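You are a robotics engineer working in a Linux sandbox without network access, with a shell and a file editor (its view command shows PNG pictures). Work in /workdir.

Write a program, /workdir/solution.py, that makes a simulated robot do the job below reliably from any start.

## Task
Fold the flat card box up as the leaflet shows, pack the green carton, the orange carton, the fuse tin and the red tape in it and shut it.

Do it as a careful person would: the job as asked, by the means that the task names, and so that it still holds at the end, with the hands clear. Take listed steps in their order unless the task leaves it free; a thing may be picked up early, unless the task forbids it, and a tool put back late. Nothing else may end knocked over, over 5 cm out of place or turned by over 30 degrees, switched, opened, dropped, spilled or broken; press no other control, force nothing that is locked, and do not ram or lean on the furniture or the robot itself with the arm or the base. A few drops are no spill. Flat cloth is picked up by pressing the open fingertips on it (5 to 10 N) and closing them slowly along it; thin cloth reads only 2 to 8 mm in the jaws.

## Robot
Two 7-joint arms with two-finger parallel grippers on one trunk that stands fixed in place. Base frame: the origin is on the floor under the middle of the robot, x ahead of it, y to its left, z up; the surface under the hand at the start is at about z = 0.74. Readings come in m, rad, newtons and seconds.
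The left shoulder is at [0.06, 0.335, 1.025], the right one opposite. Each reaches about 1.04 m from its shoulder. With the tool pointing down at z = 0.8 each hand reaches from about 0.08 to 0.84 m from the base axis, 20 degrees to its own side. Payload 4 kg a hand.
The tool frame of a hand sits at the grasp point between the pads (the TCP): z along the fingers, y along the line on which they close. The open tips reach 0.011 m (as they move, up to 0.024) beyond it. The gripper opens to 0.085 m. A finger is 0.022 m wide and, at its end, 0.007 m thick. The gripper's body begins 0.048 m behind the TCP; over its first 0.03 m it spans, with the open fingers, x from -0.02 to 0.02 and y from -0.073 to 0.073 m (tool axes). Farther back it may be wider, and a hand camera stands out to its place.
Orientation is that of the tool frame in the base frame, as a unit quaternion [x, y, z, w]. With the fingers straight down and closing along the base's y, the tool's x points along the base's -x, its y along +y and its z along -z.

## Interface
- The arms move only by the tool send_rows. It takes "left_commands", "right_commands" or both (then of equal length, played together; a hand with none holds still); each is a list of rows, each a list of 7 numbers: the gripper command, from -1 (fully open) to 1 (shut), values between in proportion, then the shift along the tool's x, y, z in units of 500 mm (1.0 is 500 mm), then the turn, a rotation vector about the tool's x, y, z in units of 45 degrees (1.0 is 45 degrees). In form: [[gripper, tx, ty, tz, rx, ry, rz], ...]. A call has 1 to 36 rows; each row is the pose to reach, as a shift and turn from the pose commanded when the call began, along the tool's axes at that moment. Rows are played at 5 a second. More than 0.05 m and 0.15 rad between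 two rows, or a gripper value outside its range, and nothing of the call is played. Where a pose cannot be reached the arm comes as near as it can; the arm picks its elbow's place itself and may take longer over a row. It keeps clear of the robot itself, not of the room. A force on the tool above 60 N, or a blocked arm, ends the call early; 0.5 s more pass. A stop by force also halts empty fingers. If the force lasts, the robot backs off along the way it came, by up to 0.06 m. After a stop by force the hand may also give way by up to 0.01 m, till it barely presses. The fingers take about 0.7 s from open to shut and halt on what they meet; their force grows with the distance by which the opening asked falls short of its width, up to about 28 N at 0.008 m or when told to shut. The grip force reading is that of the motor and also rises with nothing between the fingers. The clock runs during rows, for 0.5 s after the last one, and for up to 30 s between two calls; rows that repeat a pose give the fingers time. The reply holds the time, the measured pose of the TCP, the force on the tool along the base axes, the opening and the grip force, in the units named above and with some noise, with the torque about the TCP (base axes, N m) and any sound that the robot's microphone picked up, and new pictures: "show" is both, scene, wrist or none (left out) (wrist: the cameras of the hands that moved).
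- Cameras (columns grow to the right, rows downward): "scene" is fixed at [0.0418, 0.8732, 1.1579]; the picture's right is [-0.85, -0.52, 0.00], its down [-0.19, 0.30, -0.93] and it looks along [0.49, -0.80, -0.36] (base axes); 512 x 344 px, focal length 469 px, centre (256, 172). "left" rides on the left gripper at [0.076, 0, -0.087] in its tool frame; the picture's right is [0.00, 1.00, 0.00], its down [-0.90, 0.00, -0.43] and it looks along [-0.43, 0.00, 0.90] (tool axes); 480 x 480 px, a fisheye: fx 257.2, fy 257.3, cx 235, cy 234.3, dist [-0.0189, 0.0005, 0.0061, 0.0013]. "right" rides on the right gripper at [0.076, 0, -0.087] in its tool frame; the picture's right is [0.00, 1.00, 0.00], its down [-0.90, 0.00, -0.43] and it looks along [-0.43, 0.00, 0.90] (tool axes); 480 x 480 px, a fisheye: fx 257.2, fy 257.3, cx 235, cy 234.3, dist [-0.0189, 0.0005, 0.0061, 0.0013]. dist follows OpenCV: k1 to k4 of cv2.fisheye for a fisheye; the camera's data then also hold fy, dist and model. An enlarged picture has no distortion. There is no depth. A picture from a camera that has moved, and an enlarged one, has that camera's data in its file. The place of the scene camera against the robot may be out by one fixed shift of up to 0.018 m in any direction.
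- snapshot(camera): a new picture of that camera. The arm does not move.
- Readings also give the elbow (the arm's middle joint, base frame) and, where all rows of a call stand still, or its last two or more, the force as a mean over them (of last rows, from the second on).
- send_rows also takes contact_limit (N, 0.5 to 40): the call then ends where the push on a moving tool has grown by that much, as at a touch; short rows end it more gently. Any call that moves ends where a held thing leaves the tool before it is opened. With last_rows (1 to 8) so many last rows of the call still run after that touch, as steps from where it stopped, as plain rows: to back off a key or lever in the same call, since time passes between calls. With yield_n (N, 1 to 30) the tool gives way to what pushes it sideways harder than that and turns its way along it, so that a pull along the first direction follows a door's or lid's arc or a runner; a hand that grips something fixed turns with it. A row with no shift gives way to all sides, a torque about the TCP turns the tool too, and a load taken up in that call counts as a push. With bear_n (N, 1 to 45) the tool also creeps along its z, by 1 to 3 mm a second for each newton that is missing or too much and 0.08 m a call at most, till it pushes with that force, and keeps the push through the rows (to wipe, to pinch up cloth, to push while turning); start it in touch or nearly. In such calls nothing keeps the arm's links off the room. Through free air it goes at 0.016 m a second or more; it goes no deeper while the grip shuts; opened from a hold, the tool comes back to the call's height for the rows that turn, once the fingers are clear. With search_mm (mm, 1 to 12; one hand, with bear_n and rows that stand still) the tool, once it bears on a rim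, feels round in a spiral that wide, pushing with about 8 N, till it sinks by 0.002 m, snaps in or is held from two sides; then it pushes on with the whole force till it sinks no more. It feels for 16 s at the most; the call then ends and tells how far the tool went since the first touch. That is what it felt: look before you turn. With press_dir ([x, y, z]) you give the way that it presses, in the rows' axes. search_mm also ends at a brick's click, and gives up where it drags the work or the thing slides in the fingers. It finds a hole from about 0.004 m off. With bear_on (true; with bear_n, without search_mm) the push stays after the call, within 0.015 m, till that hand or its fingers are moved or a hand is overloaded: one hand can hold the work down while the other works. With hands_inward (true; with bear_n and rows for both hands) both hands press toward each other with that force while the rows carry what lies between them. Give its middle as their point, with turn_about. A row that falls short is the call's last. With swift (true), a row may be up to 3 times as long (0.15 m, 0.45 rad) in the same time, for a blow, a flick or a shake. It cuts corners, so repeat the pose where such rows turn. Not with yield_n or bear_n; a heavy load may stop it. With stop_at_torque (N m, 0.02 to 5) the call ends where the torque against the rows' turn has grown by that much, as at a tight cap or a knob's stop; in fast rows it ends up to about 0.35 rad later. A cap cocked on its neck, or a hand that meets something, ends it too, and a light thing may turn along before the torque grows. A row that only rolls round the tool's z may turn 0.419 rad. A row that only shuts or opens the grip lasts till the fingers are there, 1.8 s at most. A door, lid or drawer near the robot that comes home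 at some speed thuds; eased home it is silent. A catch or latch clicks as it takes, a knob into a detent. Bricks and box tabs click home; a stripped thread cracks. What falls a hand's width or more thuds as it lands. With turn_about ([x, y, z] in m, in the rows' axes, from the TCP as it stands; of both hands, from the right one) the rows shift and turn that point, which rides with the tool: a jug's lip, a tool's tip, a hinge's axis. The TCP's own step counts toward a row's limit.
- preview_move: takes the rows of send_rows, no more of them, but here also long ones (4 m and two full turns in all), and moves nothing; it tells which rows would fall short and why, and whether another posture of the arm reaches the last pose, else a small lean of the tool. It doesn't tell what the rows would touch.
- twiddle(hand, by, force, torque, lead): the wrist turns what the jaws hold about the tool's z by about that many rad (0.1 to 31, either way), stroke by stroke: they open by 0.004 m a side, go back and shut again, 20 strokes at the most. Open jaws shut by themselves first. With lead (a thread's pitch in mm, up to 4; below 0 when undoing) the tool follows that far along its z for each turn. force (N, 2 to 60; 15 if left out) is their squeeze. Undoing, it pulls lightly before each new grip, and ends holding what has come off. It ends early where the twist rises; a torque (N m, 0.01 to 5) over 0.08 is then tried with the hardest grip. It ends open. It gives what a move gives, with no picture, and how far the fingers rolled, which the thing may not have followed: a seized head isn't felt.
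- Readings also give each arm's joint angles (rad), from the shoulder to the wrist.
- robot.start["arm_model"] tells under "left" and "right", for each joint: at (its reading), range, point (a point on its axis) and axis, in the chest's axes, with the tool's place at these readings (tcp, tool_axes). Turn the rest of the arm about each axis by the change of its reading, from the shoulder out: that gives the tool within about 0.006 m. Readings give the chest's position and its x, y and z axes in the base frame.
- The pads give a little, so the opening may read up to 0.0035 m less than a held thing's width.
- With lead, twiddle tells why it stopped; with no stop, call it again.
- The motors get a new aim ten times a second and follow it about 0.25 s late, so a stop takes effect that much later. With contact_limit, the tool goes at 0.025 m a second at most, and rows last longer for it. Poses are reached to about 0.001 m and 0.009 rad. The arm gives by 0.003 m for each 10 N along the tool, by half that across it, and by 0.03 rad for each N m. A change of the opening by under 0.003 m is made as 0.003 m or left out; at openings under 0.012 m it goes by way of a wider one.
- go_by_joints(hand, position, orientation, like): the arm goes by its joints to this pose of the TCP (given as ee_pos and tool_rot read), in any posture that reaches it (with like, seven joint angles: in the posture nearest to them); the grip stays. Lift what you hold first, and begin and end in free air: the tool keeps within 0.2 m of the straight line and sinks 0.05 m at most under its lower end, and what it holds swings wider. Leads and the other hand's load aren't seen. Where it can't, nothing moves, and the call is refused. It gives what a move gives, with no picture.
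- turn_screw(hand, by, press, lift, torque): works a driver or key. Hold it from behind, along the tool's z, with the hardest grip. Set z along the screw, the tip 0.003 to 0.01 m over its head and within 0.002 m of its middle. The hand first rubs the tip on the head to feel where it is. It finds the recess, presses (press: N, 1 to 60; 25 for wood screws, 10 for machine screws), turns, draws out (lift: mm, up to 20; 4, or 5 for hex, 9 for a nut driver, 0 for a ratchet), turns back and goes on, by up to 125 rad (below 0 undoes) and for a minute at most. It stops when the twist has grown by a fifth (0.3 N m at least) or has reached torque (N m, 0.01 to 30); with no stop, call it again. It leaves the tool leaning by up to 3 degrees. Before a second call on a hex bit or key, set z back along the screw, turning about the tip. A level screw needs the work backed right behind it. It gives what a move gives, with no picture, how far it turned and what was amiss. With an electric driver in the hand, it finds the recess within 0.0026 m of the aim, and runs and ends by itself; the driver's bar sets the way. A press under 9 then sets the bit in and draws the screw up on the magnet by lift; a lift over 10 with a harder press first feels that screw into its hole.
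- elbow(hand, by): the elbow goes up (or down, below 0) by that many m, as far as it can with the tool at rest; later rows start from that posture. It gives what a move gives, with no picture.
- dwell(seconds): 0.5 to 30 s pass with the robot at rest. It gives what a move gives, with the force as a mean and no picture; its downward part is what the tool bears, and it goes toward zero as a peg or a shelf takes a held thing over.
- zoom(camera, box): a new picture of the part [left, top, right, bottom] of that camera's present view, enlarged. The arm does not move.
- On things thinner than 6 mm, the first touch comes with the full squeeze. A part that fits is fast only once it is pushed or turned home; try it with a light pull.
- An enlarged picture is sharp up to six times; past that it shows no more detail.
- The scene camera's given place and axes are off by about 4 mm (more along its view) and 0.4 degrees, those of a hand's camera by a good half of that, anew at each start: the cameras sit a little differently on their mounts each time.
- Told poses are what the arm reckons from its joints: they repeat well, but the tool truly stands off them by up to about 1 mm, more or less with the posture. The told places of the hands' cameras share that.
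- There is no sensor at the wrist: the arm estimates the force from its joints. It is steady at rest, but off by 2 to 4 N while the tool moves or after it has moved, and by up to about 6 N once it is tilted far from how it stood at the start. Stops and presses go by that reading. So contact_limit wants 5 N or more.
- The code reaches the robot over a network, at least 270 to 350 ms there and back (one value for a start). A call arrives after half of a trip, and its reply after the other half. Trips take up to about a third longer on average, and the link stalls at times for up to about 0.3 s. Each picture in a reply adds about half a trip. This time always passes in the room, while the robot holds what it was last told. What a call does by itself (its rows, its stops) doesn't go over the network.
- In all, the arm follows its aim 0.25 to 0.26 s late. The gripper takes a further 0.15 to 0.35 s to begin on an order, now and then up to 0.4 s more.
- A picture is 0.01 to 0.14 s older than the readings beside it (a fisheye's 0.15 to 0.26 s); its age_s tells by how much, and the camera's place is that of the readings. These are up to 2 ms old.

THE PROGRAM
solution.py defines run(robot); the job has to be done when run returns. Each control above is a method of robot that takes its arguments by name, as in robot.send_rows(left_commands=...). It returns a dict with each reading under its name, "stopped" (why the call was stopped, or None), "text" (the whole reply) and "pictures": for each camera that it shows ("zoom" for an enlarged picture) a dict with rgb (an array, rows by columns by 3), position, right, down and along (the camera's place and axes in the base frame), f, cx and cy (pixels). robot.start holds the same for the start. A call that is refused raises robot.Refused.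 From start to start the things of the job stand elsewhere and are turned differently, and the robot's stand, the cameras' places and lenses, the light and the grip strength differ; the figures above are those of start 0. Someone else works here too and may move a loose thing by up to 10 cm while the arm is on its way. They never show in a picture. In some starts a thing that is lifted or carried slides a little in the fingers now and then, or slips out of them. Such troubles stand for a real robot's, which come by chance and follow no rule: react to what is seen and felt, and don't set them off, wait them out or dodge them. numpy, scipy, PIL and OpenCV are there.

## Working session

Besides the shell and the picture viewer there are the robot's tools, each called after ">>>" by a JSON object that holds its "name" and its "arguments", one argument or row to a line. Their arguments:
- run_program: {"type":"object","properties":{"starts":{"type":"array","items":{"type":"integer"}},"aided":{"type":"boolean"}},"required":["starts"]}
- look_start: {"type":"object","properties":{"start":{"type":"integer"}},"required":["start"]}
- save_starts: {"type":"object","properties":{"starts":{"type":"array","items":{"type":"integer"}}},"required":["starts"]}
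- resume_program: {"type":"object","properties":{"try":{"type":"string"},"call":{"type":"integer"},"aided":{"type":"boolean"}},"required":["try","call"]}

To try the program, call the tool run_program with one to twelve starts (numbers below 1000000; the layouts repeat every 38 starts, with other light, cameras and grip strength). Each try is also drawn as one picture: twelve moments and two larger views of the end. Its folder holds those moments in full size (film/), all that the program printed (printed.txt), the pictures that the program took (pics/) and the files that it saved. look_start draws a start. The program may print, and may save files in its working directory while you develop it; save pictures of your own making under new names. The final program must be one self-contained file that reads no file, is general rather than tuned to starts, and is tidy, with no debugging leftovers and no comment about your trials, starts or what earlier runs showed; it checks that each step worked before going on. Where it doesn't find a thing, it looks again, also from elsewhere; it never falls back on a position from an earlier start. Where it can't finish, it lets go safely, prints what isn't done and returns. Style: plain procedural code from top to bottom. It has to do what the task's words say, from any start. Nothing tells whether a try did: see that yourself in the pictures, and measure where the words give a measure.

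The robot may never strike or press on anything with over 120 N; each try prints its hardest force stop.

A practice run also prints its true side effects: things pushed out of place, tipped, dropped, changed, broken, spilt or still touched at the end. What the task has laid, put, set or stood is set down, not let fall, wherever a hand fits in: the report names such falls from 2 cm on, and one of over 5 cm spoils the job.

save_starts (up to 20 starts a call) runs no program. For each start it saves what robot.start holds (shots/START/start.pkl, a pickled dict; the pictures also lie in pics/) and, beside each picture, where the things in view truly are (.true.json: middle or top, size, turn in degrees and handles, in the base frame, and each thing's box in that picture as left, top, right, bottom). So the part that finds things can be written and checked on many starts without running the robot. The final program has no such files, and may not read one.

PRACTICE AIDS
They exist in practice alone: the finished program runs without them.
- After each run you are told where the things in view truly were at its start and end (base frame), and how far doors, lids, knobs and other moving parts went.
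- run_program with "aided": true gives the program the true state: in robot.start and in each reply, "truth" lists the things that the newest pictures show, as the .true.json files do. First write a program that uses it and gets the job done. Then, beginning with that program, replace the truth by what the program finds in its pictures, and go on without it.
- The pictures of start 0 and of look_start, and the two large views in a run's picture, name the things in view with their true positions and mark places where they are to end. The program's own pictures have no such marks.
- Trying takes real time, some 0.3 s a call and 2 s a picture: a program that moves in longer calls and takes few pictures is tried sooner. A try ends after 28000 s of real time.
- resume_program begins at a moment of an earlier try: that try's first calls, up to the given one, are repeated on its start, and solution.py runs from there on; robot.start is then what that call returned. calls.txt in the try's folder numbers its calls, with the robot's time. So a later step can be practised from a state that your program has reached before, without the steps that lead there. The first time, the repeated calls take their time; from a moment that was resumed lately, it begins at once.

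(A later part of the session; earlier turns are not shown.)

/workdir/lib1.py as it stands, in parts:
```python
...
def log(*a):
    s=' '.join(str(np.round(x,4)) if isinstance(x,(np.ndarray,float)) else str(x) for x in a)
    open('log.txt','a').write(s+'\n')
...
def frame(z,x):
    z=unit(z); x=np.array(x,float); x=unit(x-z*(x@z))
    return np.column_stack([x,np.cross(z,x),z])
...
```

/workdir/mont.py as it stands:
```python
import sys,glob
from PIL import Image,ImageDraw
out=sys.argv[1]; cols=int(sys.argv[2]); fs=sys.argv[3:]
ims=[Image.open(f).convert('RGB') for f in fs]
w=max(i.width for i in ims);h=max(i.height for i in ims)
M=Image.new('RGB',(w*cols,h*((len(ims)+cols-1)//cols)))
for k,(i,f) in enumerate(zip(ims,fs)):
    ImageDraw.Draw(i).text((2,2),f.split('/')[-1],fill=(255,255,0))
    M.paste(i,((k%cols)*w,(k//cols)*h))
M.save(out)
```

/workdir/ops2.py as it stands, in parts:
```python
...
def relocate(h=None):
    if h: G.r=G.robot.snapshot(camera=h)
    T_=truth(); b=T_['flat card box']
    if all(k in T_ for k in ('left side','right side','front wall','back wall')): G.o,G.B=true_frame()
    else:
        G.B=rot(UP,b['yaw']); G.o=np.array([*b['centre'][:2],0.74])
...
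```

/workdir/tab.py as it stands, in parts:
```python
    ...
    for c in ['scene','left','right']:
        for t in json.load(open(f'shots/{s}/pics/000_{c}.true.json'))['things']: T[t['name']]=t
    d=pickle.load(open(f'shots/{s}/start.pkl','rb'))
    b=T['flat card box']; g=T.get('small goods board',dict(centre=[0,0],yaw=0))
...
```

View /workdir/m.png

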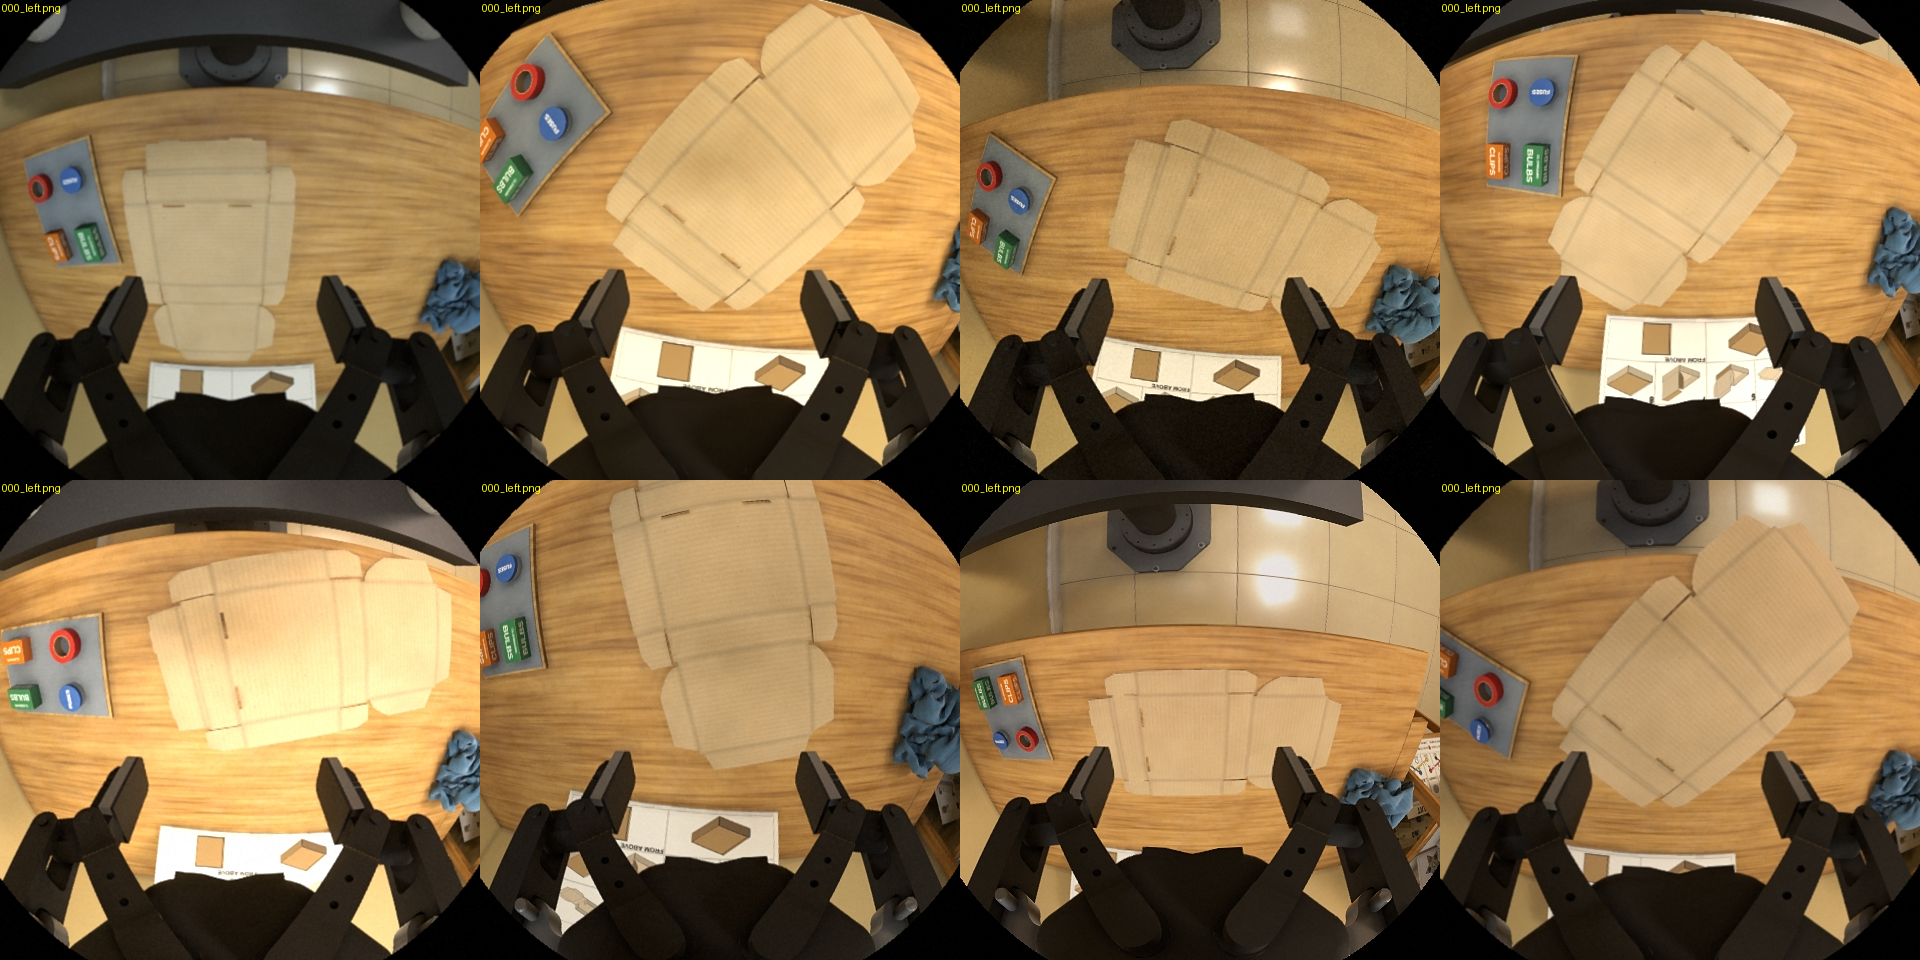

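```bash
cd /workdir
python3 - <<'EOF'
import pickle,json,numpy as np
d=pickle.load(open('shots/8/start.pkl','rb'))
print(d.keys()); c=d['pictures']['left']; print({k:v for k,v in c.items() if k!='rgb'})
print([j['range'] for j in d['arm_model']['left']['joints']] if 'joints' in d['arm_model']['left'] else d['arm_model']['left'].keys())
T=json.load(open('shots/8/pics/000_left.true.json'))
for t in (T if isinstance(T,list) else T['things']):
    if t['name'] in('flat card box','green carton','flat card box inner wall','flat card box left front ear'): print(t)
EOF
```

```text
dict_keys(['stopped', 'text', 'clock', 'left_ee_pos', 'left_tool_rot', 'left_ft_force', 'left_torque', 'left_width', 'left_finger_force', 'left_joint angles', 'left_elbow', 'right_ee_pos', 'right_tool_rot', 'right_ft_force', 'right_torque', 'right_width', 'right_finger_force', 'right_joint angles', 'right_elbow', 'chest position', 'chest axes', 'pictures', 'arm_model'])
{'position': array([0.2977, 0.0471, 1.1265]), 'right': array([-7.e-04,  1.e+00,  2.e-04]), 'down': array([9.024e-01, 7.000e-04, 4.309e-01]), 'along': array([ 4.309e-01,  4.000e-04, -9.024e-01]), 'f': 257.2, 'cx': 235.0, 'cy': 234.3, 'fy': 257.3, 'dist': array([-0.0189,  0.0005,  0.0061,  0.0013]), 'model': 'fisheye', 'age_s': 0.202}
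dict_keys(['at', 'range', 'point', 'axis', 'slides', 'tcp', 'tool_axes'])
{'name': 'flat card box', 'centre': [0.524, 0.063, 0.741], 'size': [0.193, 0.163, 0.003], 'yaw': -93.0, 'tilt': 0, 'foot_top_z': [0.74, 0.743], 'box': [187, 210, 306, 294]}
{'name': 'green carton', 'centre': [0.407, -0.323, 0.765], 'size': [0.066, 0.038, 0.028], 'yaw': -88.0, 'tilt': 0, 'foot_top_z': [0.751, 0.779], 'box': [19, 189, 57, 218]}
{'name': 'flat card box inner wall', 'centre': [0.368, 0.07, 0.741], 'handles': [[0.354, 0.071, 0.741]], 'moves': 'turns', 'axis': [0.05, 1.0, 0.0], 'pivot': [0.39, 0.069, 0.741], 'now': 0.0, 'shut_open': [90.0, 0.0], 'box': [189, 151, 312, 185]}
{'name': 'flat card box left front ear', 'centre': [0.422, 0.187, 0.741], 'handles': [[0.4, 0.179, 0.741]], 'moves': 'turns', 'axis': [0.05, 1.0, 0.0], 'pivot': [0.451, 0.186, 0.741], 'now': -0.0, 'shut_open': [90.0, 0.0], 'box': [307, 183, 333, 219]}
```

```bash
mkdir -p /workdir/src && cd /workdir/src && cat > a_head.py <<'EOF'
"""Folds a flat card box, packs four goods in it and shuts it.

Box frame: origin on the table under the middle of the box's floor, X across the box,
Y from the front wall toward the lid, Z up. Lengths are in metres, angles in degrees.
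"""
import re
from types import SimpleNamespace

import cv2
import numpy as np
from scipy.ndimage import gaussian_filter1d, map_coordinates
from scipy.spatial.transform import Rotation

HANDS = ('left', 'right')
OWN_SIDE = {'left': np.array([0., 1., 0.]), 'right': np.array([0., -1., 0.])}
UP = np.array([0., 0., 1.])
OPEN, SHUT = -1., 1.
STROKE = 0.085          # widest opening of the jaws
TIP = 0.024             # how far the shut fingertips reach beyond the TCP
TABLE = 0.74
CARD = 0.0027           # thickness of the card


def strip(near, far, half_near, half_far):
    return [(-half_near, near), (half_near, near), (half_far, far), (-half_far, far)]


# Panel: (panel it hangs on, way it points when flat, place of its crease along that way,
# outline in the flat blank, beginning with the crease).
PANELS = {
    'floor': (None, (0, 1), 0., strip(-0.0815, 0.0815, 0.0965, 0.0965)),
    'front wall': ('floor', (0, -1), 0.0815, strip(-0.0815, -0.1265, 0.098, 0.098)),
    'wall top': ('front wall', (0, -1), 0.1265, strip(-0.1265, -0.1325, 0.0955, 0.0955)),
    'inner wall': ('wall top', (0, -1), 0.1325, strip(-0.1325, -0.1785, 0.0935, 0.091)),
    'back wall': ('floor', (0, 1), 0.0815, strip(0.0815, 0.126, 0.0965, 0.0965)),
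    'lid': ('back wall', (0, 1), 0.126, strip(0.126, 0.278, 0.0925, 0.0925)),
    'lid flap': ('lid', (0, 1), 0.278, strip(0.278, 0.315, 0.086, 0.075)),
}
SIDES = {'left': -1, 'right': 1}
for side, sign in SIDES.items():
    for name, parent, way, crease, outline in (
            ('side', 'floor', (sign, 0), 0.0965,
             [(0.0965, -0.0785), (0.0965, 0.0785), (0.1413, 0.0785), (0.1413, -0.0785)]),
            ('front ear', side + ' side', (0, -1), 0.0785,
             [(0.0997, -0.0785), (0.1397, -0.0785), (0.1397, -0.1178), (0.1297, -0.1378), (0.0997, -0.1378)]),
            ('back ear', side + ' side', (0, 1), 0.0785,
             [(0.0997, 0.0785), (0.1397, 0.0785), (0.1397, 0.1095), (0.1297, 0.1295), (0.0997, 0.1295)]),
            ('lid wing', 'lid', (sign, 0), 0.0925,
             [(0.0925, 0.132), (0.0925, 0.271), (0.128, 0.2575), (0.128, 0.172), (0.1185, 0.151), (0.1065, 0.138)])):
        PANELS[f'{side} {name}'] = (parent, way, crease, [(sign * x, y) for x, y in outline])

S = SimpleNamespace()   # the robot, its last reply, and what is known about the box


class Failed(Exception):
    """A step that could not be done."""


# ---------------------------------------------------------------- geometry

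def unit(v):
    return np.asarray(v, float) / np.linalg.norm(v)


def turn(axis, angle):
    return Rotation.from_rotvec(unit(axis) * np.radians(angle)).as_matrix()


def cos(angle):
    return np.cos(np.radians(angle))


def sin(angle):
    return np.sin(np.radians(angle))


def rising(way, angle):
    """The level direction `way`, raised by `angle`."""
    return way * cos(angle) + UP * sin(angle)


def box_way(x, y, z=0.):
    """A direction of the box frame in the base frame."""
    return turn(UP, S.box['yaw']) @ (x, y, z)


def box_point(x, y, z=0.):
    """A point of the box frame in the base frame."""
    return np.array([S.box['x'], S.box['y'], TABLE]) + box_way(x, y, z)


def panel_frames(box):
    """For each panel, the rotation and shift that take the flat blank to where the panel is."""
    frames = {}
    for name, (parent, (x, y), crease, _) in PANELS.items():
        if parent is None:
            frames[name] = turn(UP, box['yaw']), np.array([box['x'], box['y'], TABLE + CARD / 2])
        elif box[name] == 0:
            frames[name] = frames[parent]
        else:
            rotation, shift = frames[parent]
            fold, hinge = turn((y, -x, 0), box[name]), np.array([x, y, 0]) * crease
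            frames[name] = rotation @ fold, shift + rotation @ (hinge - fold @ hinge)
    return frames

EOF
cat > b_vision.py <<'EOF'

# ---------------------------------------------------------------- pictures

def project(view, points):
    """Pixels at which a hand camera shows points of the base frame."""
    p = (points - view.position) @ view.axes
    radius = np.hypot(p[..., 0], p[..., 1]) + 1e-9
    angle = np.minimum(np.arctan2(radius, p[..., 2]), 1.5)
    bent = angle * np.polyval([*view.dist[::-1], 1], angle ** 2)
    return view.centre + view.focus * p[..., :2] * (bent / radius)[..., None]


def sample(image, pixels):
    return map_coordinates(image, [pixels[..., 1], pixels[..., 0]], order=1)


def mount(view, error):
    """Places a view's camera, given the error of its mount (shift in mm, turn in degrees)."""
    view.position = view.told_position + view.told_axes @ error[:3] / 1000
    view.axes = view.told_axes @ Rotation.from_rotvec(np.radians(error[3:])).as_matrix()


def make_view(hand, picture):
    """A hand camera's picture, with its brightness and paleness and where they can be used."""
    rgb = cv2.GaussianBlur(picture['rgb'].astype(np.float32), (0, 0), 0.7) + 8
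    view = SimpleNamespace(
        hand=hand, rgb=rgb, dist=np.array(picture['dist']), told_position=np.array(picture['position']),
        told_axes=np.column_stack([picture['right'], picture['down'], picture['along']]),
        centre=np.array([picture['cx'], picture['cy']]), focus=np.array([picture['f'], picture['fy']]),
        layers=[np.log(rgb[..., 1]), 1.6 * np.log(rgb[..., 2] / rgb[..., 0])])
    mount(view, S.mount_error[hand])
    dark = (rgb.max(axis=2) < 0.3 * np.percentile(rgb[..., 0], 75)).astype(np.uint8)
    dark = cv2.dilate(cv2.morphologyEx(dark, cv2.MORPH_OPEN, np.ones((7, 7))), np.ones((9, 9)))
    dark[:4] = dark[-4:] = dark[:, :4] = dark[:, -4:] = 1
    view.clear = 1 - dark.astype(np.float32)
    return view


def cut_edges():
    """Cuts the panels' outlines into short pieces: panel, both ends, outward normal, whether on a crease."""
    pieces = []
    for name, (parent, _, _, outline) in PANELS.items():
        corners = np.array([(x, y, 0) for x, y in outline])
        for k, (a, b) in enumerate(zip(corners, np.roll(corners, -1, axis=0))):
            outward = unit(np.cross(b - a, UP))
            outward *= np.sign(outward @ (a - corners.mean(axis=0)))
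            ends = np.linspace(a, b, round(np.linalg.norm(b - a) / 0.014) + 1)
            for start, end in zip(ends, ends[1:]):
                beyond = tuple(((start + end) / 2 + outward * 0.0003)[:2] * 1000)
                joined = any(cv2.pointPolygonTest(np.float32(other[3]) * 1000, beyond, False) > 0
                             for other in PANELS.values())
                on_crease = k == 0 and parent is not None
                if on_crease or not joined:
                    pieces.append((name, (start, end), outward, on_crease))
    panel, ends, outward, on_crease = map(np.array, zip(*pieces))
    return SimpleNamespace(panel=panel, ends=ends, outward=outward, on_crease=on_crease,
                           index=np.array([list(PANELS).index(name) for name in panel]))


EDGES = cut_edges()


def edge_lines(box, eye, frames=None):
    """The ends of the edge pieces in the base frame, on the line that an eye sees of each."""
    rotation, shift = (np.array(part)[EDGES.index] for part in zip(*(frames or panel_frames(box)).values()))
    ends = np.einsum('nij,nkj->nki', rotation, EDGES.ends) + shift[:, None]
    normal, outward = rotation[:, :, 2], np.einsum('nij,nj->ni', rotation, EDGES.outward)
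    to_eye = eye - ends[:, 0]
    cut_hidden = (np.sum(to_eye * outward, axis=1) < 0) & ~EDGES.on_crease
    facing = np.sign(np.sum(to_eye * normal, axis=1))
    return ends + (normal * (facing * cut_hidden)[:, None] * CARD / 2)[:, None]


def visible_edges(box, view):
    """The edge pieces in a picture: their ends in pixels and which of them nothing hides."""
    frames = panel_frames(box)
    ends = edge_lines(box, view.position, frames)
    pixels = project(view, ends)
    folded = np.array([abs(box.get(name, 0)) > 30 for name in PANELS])[EDGES.index]
    seen = (~EDGES.on_crease | folded) & (sample(view.clear, pixels).min(axis=1) > 0.9)
    seen &= np.linalg.norm(pixels[:, 1] - pixels[:, 0], axis=1) > 3
    for name, (rotation, shift) in frames.items():
        eye, points = (view.position - shift) @ rotation, (ends.mean(axis=1) - shift) @ rotation
        behind = seen & (points[:, 2] * np.sign(eye[2]) < -CARD * 0.7)
        if behind.any():
            hit = (eye + (points[behind] - eye) * (eye[2] / (eye[2] - points[behind, 2]))[:, None])[:, :2]
            corners = np.array(PANELS[name][3])
            along, to_hit = np.roll(corners, -1, axis=0) - corners, hit[:, None] - corners
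            hand_side = np.sign(along[:, 0] * to_hit[..., 1] - along[:, 1] * to_hit[..., 0])
            seen[behind] = abs(hand_side.sum(axis=1)) < len(corners)
    return pixels, seen


def contrast(view, ends, offsets):
    """How sharply a picture changes across edge pieces, at offsets (pixels) along their normals."""
    along = ends[:, 1] - ends[:, 0]
    normal = along[:, ::-1] * (1, -1) / np.linalg.norm(along, axis=1)[:, None]
    spots = ends[:, :1] + along[:, None] * np.linspace(0.1, 0.9, 5)[:, None]
    spots = spots[:, :, None] + normal[:, None, None] * np.asarray(offsets)[:, None]
    step = normal[:, None, None]
    change = sum((sample(layer, spots + step) - sample(layer, spots - step)) ** 2 for layer in view.layers)
    return np.sqrt(change).mean(axis=1), normal


def support(box, views, panels=PANELS):
    """For each visible edge piece of these panels, how well the pictures bear it out, from 0 to 1."""
    marks = []
    for view in views:
        pixels, seen = visible_edges(box, view)
        seen &= np.isin(EDGES.panel, list(panels))
        found = contrast(view, pixels[seen], [-1, 0, 1])[0].max(axis=1)
        marks.append(np.clip((found - 0.08) / 0.17, 0, 1))
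    return np.concatenate(marks)


def refine(box, views, angles=(), calibrate=False, reaches=(8, 5, 3, 2)):
    """Fits the box's place, these fold angles and, if asked, the cameras' mounts to the pictures' edges."""
    keys = ['x', 'y', 'yaw', *angles]
    scale = np.array([0.001, 0.001, 0.2] + [1.] * len(angles))
    hands = HANDS if calibrate else ()
    prior = np.array([0.02] * 3 + [0.05] * len(angles) + [0.4, 0.4, 0.4, 4, 4, 4] * len(hands))

    def apply(values):
        for k, hand in enumerate(hands):
            S.mount_error[hand] = values[len(keys) + 6 * k:][:6]
            for view in views:
                if view.hand == hand:
                    mount(view, S.mount_error[hand])
        return {**box, **{key: box[key] + change for key, change in zip(keys, values[:len(keys)] * scale)}}

    def across(values):
        trial = apply(values)
        frames = panel_frames(trial)
        return np.concatenate([
            np.sum(project(view, edge_lines(trial, view.position, frames)[seen]).mean(axis=1) * normal, axis=1)
            for view, seen, normal in used])

    values = np.concatenate([np.zeros(len(keys)), *(S.mount_error[hand] for hand in hands)])
    for reach in reaches:
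        used, shift, weight = [], [], []
        offsets = np.arange(-reach - 1, reach + 1.1, 0.25)
        for view in views:
            pixels, seen = visible_edges(apply(values), view)
            found, normal = contrast(view, pixels[seen], offsets)
            found = gaussian_filter1d(found, 4, axis=1)
            best = np.argmax(found * np.exp(-0.3 * (offsets / reach) ** 2), axis=1)
            used.append((view, seen, normal))
            shift.append(offsets[best])
            weight.append(np.clip((found.max(axis=1) - 0.07) / 0.15, 0, 1) * (abs(offsets[best]) <= reach))
        shift, weight, base = np.concatenate(shift), np.concatenate(weight), across(values)
        slope = np.column_stack([(across(values + 0.1 * e) - base) / 0.1 for e in np.eye(len(values))])
        change = np.zeros(len(values))
        for spread in np.geomspace(reach, 0.8, 6):
            trust = weight / (1 + ((shift - slope @ change) / spread) ** 2) ** 2
            change = np.linalg.solve(slope.T * trust @ slope + np.diag(prior ** 2),
                                     slope.T * trust @ shift - prior ** 2 * values)
        values = values + change
    return apply(values)


def plan_view(image, view, xs, ys, z):
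    """A picture redrawn from straight above on the plane at height z; rows go along x, columns along y."""
    points = np.stack(np.meshgrid(xs, ys, [z], indexing='ij'), axis=-1)[:, :, 0]
    return cv2.remap(image, project(view, points).astype(np.float32), None, cv2.INTER_LINEAR)


def search(box, views, span, yaws):
    """The box's best place within `span` of where it was taken to be, among these yaws."""
    cell, margin, slack = 0.004, 88, int(span / 0.004)
    grid = np.arange(-margin - slack, margin + slack + 1) * cell
    middle = np.array([box['x'], box['y'], TABLE])
    ends = (edge_lines(box, middle + UP) - middle) @ turn(UP, box['yaw'])
    spots, along = ends.mean(axis=1), ends[:, 1] - ends[:, 0]
    level = np.round((spots[:, 2] - CARD) / 0.011)
    useful = ~EDGES.on_crease & (level < 6) & (abs(along[:, 2]) < 0.005)
    maps = {}
    for height in np.unique(level[useful]):
        total, count = 0, 0.3
        for view in views:
            plans = [plan_view(cv2.GaussianBlur(image, (0, 0), 1.2), view, middle[0] + grid, middle[1] + grid,
                               TABLE + CARD + height * 0.011) for image in (*view.layers, view.clear)]
            clear = cv2.erode(plans.pop(), np.ones((3, 3))) > 0.99
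            slopes = [np.gradient(plan) for plan in plans]
            change = [np.hypot(*(dy * cos(a) - dx * sin(a) for dx, dy in slopes)) for a in range(0, 180, 15)]
            total, count = total + np.clip(np.array(change) / 0.15, 0, 1) * clear, count + clear
        maps[height] = [cv2.GaussianBlur(m, (0, 0), 1) - cv2.GaussianBlur(m, (0, 0), 5) for m in total / count]
    best, size = (-np.inf,), 2 * slack + 1
    for yaw in yaws:
        cells = np.round(spots @ turn(UP, yaw).T / cell).astype(int) + margin
        heading = np.round((np.degrees(np.arctan2(along[:, 1], along[:, 0])) + yaw) / 15).astype(int) % 12
        score = sum(maps[z][k][i:i + size, j:j + size]
                    for z, k, (i, j, _) in zip(level[useful], heading[useful], cells[useful]))
        best = max(best, (score.max(), yaw, *np.unravel_index(score.argmax(), score.shape)))
    return {**box, 'x': box['x'] + (best[2] - slack) * cell, 'y': box['y'] + (best[3] - slack) * cell,
            'yaw': best[1]}
EOF
cd /workdir && cat > vt.py <<'EOF'
import pickle,json,time,sys,glob
exec(open('src/a_head.py').read()+open('src/b_vision.py').read())
from PIL import Image,ImageDraw
def shot(s):
    d=pickle.load(open(f'shots/{s}/start.pkl','rb')); T={}
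    for c in ('scene','right','left'):
        t=json.load(open(f'shots/{s}/pics/000_{c}.true.json'))
        T.update({x['name'].replace('flat card box ',''):x for x in (t if isinstance(t,list) else t['things'])})
    return d,T
def true_box(T):
    b=T['flat card box']; x,y=b['centre'][:2]; yaw=b['yaw']
    if all(k in T for k in ('left side','right side','front wall','back wall')):
        p=[np.array(T[k]['pivot']) for k in ('left side','right side','front wall','back wall')]
        x,y=np.mean(p+[b['centre']],0)[:2]; e=unit(p[1]-p[0]); f=unit(p[3]-p[2]); yaw=np.degrees(np.arctan2(e[1]-f[0],e[0]+f[1]))
    return dict(x=x,y=y,yaw=yaw,**{k:T[k]['now'] for k in PANELS if k in T and 'now' in T[k]})
def overlay(view,box,k=2):
    im=Image.fromarray(np.clip(view.rgb-8,0,255).astype(np.uint8)).resize((480*k,480*k),Image.BICUBIC); D=ImageDraw.Draw(im)
    px,seen=visible_edges(box,view); c=contrast(view,px[seen],[-1,0,1])[0].max(axis=1)
    for (a,b),v in zip(px[seen],c):
        D.line([*((a*.8+b*.2+.5)*k),*((a*.2+b*.8+.5)*k)],fill=(0,255,0) if v>.2 else (0,128,255) if v>.12 else (255,0,0))
    return im
FLAT={k:0 for k in PANELS if k!='floor'}
EOF
cat > t1.py <<'EOF'
from vt import *
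out=[]
for s in range(38):
    d,T=shot(s); S.mount_error={h:np.zeros(6) for h in HANDS}; t0=time.time()
    views=[make_view(h,d['pictures'][h]) for h in HANDS]
    b=search(dict(FLAT,x=.5,y=.08,yaw=0),views,.24,np.arange(-180,180,2)); t1=time.time()
    b2=refine(b,views[:1]); tb=true_box(T)
    out.append('%d (%.2f,%.2f,%.0f) e=%.0f,%.0f,%.1f s%.2f'%(s,tb['x'],tb['y'],tb['yaw'],(b2['x']-tb['x'])*1e3,(b2['y']-tb['y'])*1e3,b2['yaw']-tb['yaw'],support(b2,views[:1]).mean()))
    if s in(17,22): overlay(views[0],b2).save(f'o{s}.png')
print('\n'.join(' | '.join(out[i:i+3]) for i in range(0,38,3))); print(t1-t0,time.time()-t1,len(EDGES.panel))
EOF
python3 t1.py && python3 mont.py m.png 2 o17.png o22.png
```

```text
0 (0.54,0.19,-12) e=-4,-3,-0.1 s0.93 | 1 (0.51,-0.04,-90) e=3,-1,0.6 s0.73 | 2 (0.49,0.08,47) e=-5,3,-0.1 s0.90
3 (0.52,0.14,-116) e=5,-1,0.1 s0.92 | 4 (0.39,0.14,-46) e=-6,0,0.4 s0.92 | 5 (0.62,0.17,-20) e=2,0,0.5 s0.95
6 (0.62,0.16,-1) e=-0,3,-0.1 s0.91 | 7 (0.50,0.11,-22) e=-1,-0,0.0 s0.91 | 8 (0.52,0.06,-93) e=1,-0,0.1 s0.81
9 (0.42,0.15,-100) e=-6,-3,-0.2 s0.99 | 10 (0.43,0.11,37) e=-4,-0,-0.3 s0.85 | 11 (0.41,0.14,14) e=-1,-1,-0.3 s0.76
12 (0.40,0.16,-83) e=2,-1,0.2 s0.82 | 13 (0.44,0.10,-125) e=-2,-3,-0.3 s0.68 | 14 (0.48,0.08,-64) e=3,0,-0.2 s0.85
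15 (0.52,0.11,-101) e=0,-2,-0.0 s0.79 | 16 (0.44,0.12,20) e=2,1,-0.4 s0.93 | 17 (0.37,0.09,11) e=-0,-1,-0.5 s0.94
18 (0.45,0.13,1) e=2,0,-0.2 s0.94 | 19 (0.50,0.08,-6) e=0,-1,0.3 s0.73 | 20 (0.43,0.12,5) e=0,3,-0.3 s0.73
21 (0.55,-0.00,-66) e=1,-5,-0.5 s0.90 | 22 (0.37,0.21,-79) e=1,-1,-0.2 s0.99 | 23 (0.47,0.04,-113) e=0,1,0.2 s0.91
24 (0.56,0.13,5) e=-1,-3,0.5 s0.87 | 25 (0.42,0.04,-116) e=1,-3,0.1 s0.98 | 26 (0.52,0.16,-59) e=0,0,0.1 s0.91
27 (0.48,0.18,-2) e=-2,2,-0.3 s0.93 | 28 (0.43,0.08,-63) e=0,1,-0.2 s0.97 | 29 (0.61,0.14,1) e=-3,-4,0.2 s0.85
30 (0.46,0.03,-93) e=-2,3,0.1 s0.49 | 31 (0.42,0.06,-98) e=-2,-4,-0.0 s0.77 | 32 (0.43,0.10,-59) e=3,-0,-0.7 s0.84
33 (0.51,0.11,-74) e=3,-1,-0.1 s0.86 | 34 (0.47,0.06,-34) e=-1,1,0.3 s0.88 | 35 (0.61,0.09,45) e=-3,-0,-0.1 s0.82
36 (0.44,0.04,-102) e=-2,-4,-0.1 s0.88 | 37 (0.48,0.14,-9) e=1,2,-0.2 s0.85
0.46714234352111816 0.028568506240844727 274
```

View /workdir/m.png

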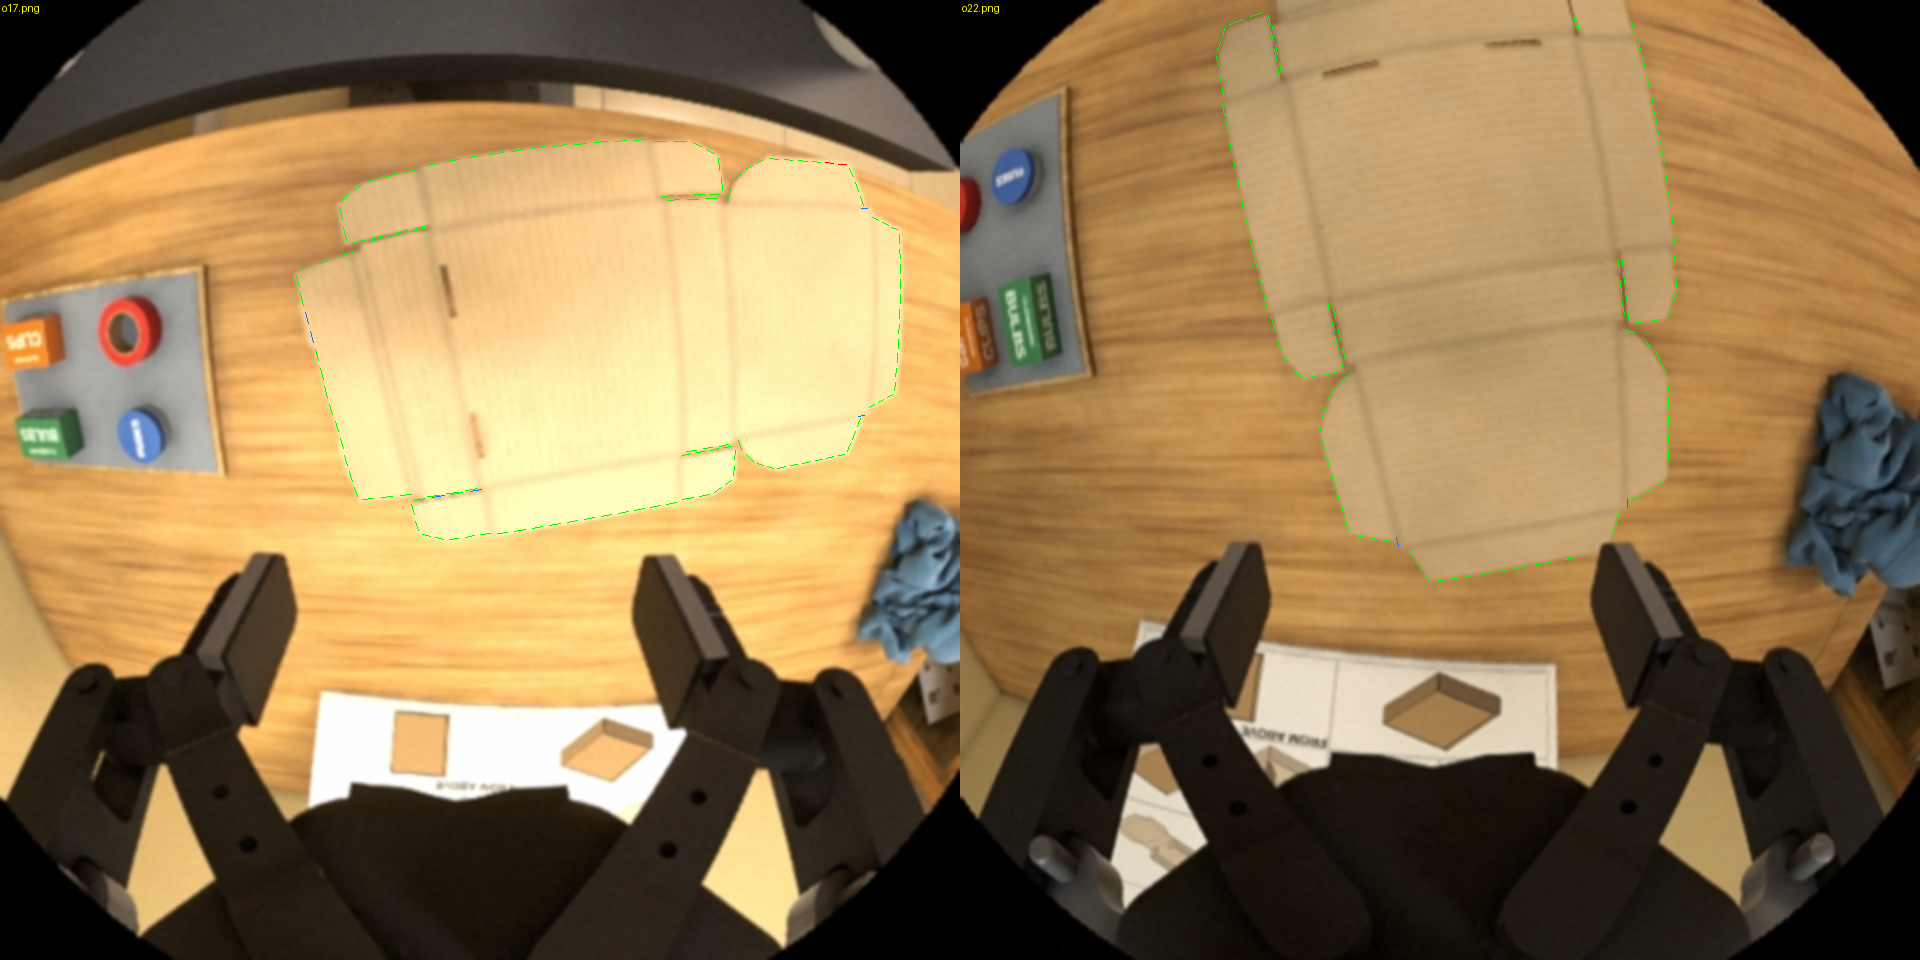

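```bash
cd /workdir; ls; wc -l *.py src/*.py
```

```text
last.sh
lg.sh
lib0.py
lib1.py
m.png
mont.py
o17.png
o22.png
ops1.py
ops2.py
p_exp.py
p_shut.py
pics
prog.py
runs
shots
solution.py
src
start0
t1.py
tab.py
vt.py
   28 lib0.py
   90 lib1.py
   10 mont.py
  178 ops1.py
  223 ops2.py
   42 p_exp.py
   42 p_shut.py
   42 prog.py
  397 solution.py
   10 t1.py
    9 tab.py
   22 vt.py
  105 src/a_head.py
  195 src/b_vision.py
 1393 total
```

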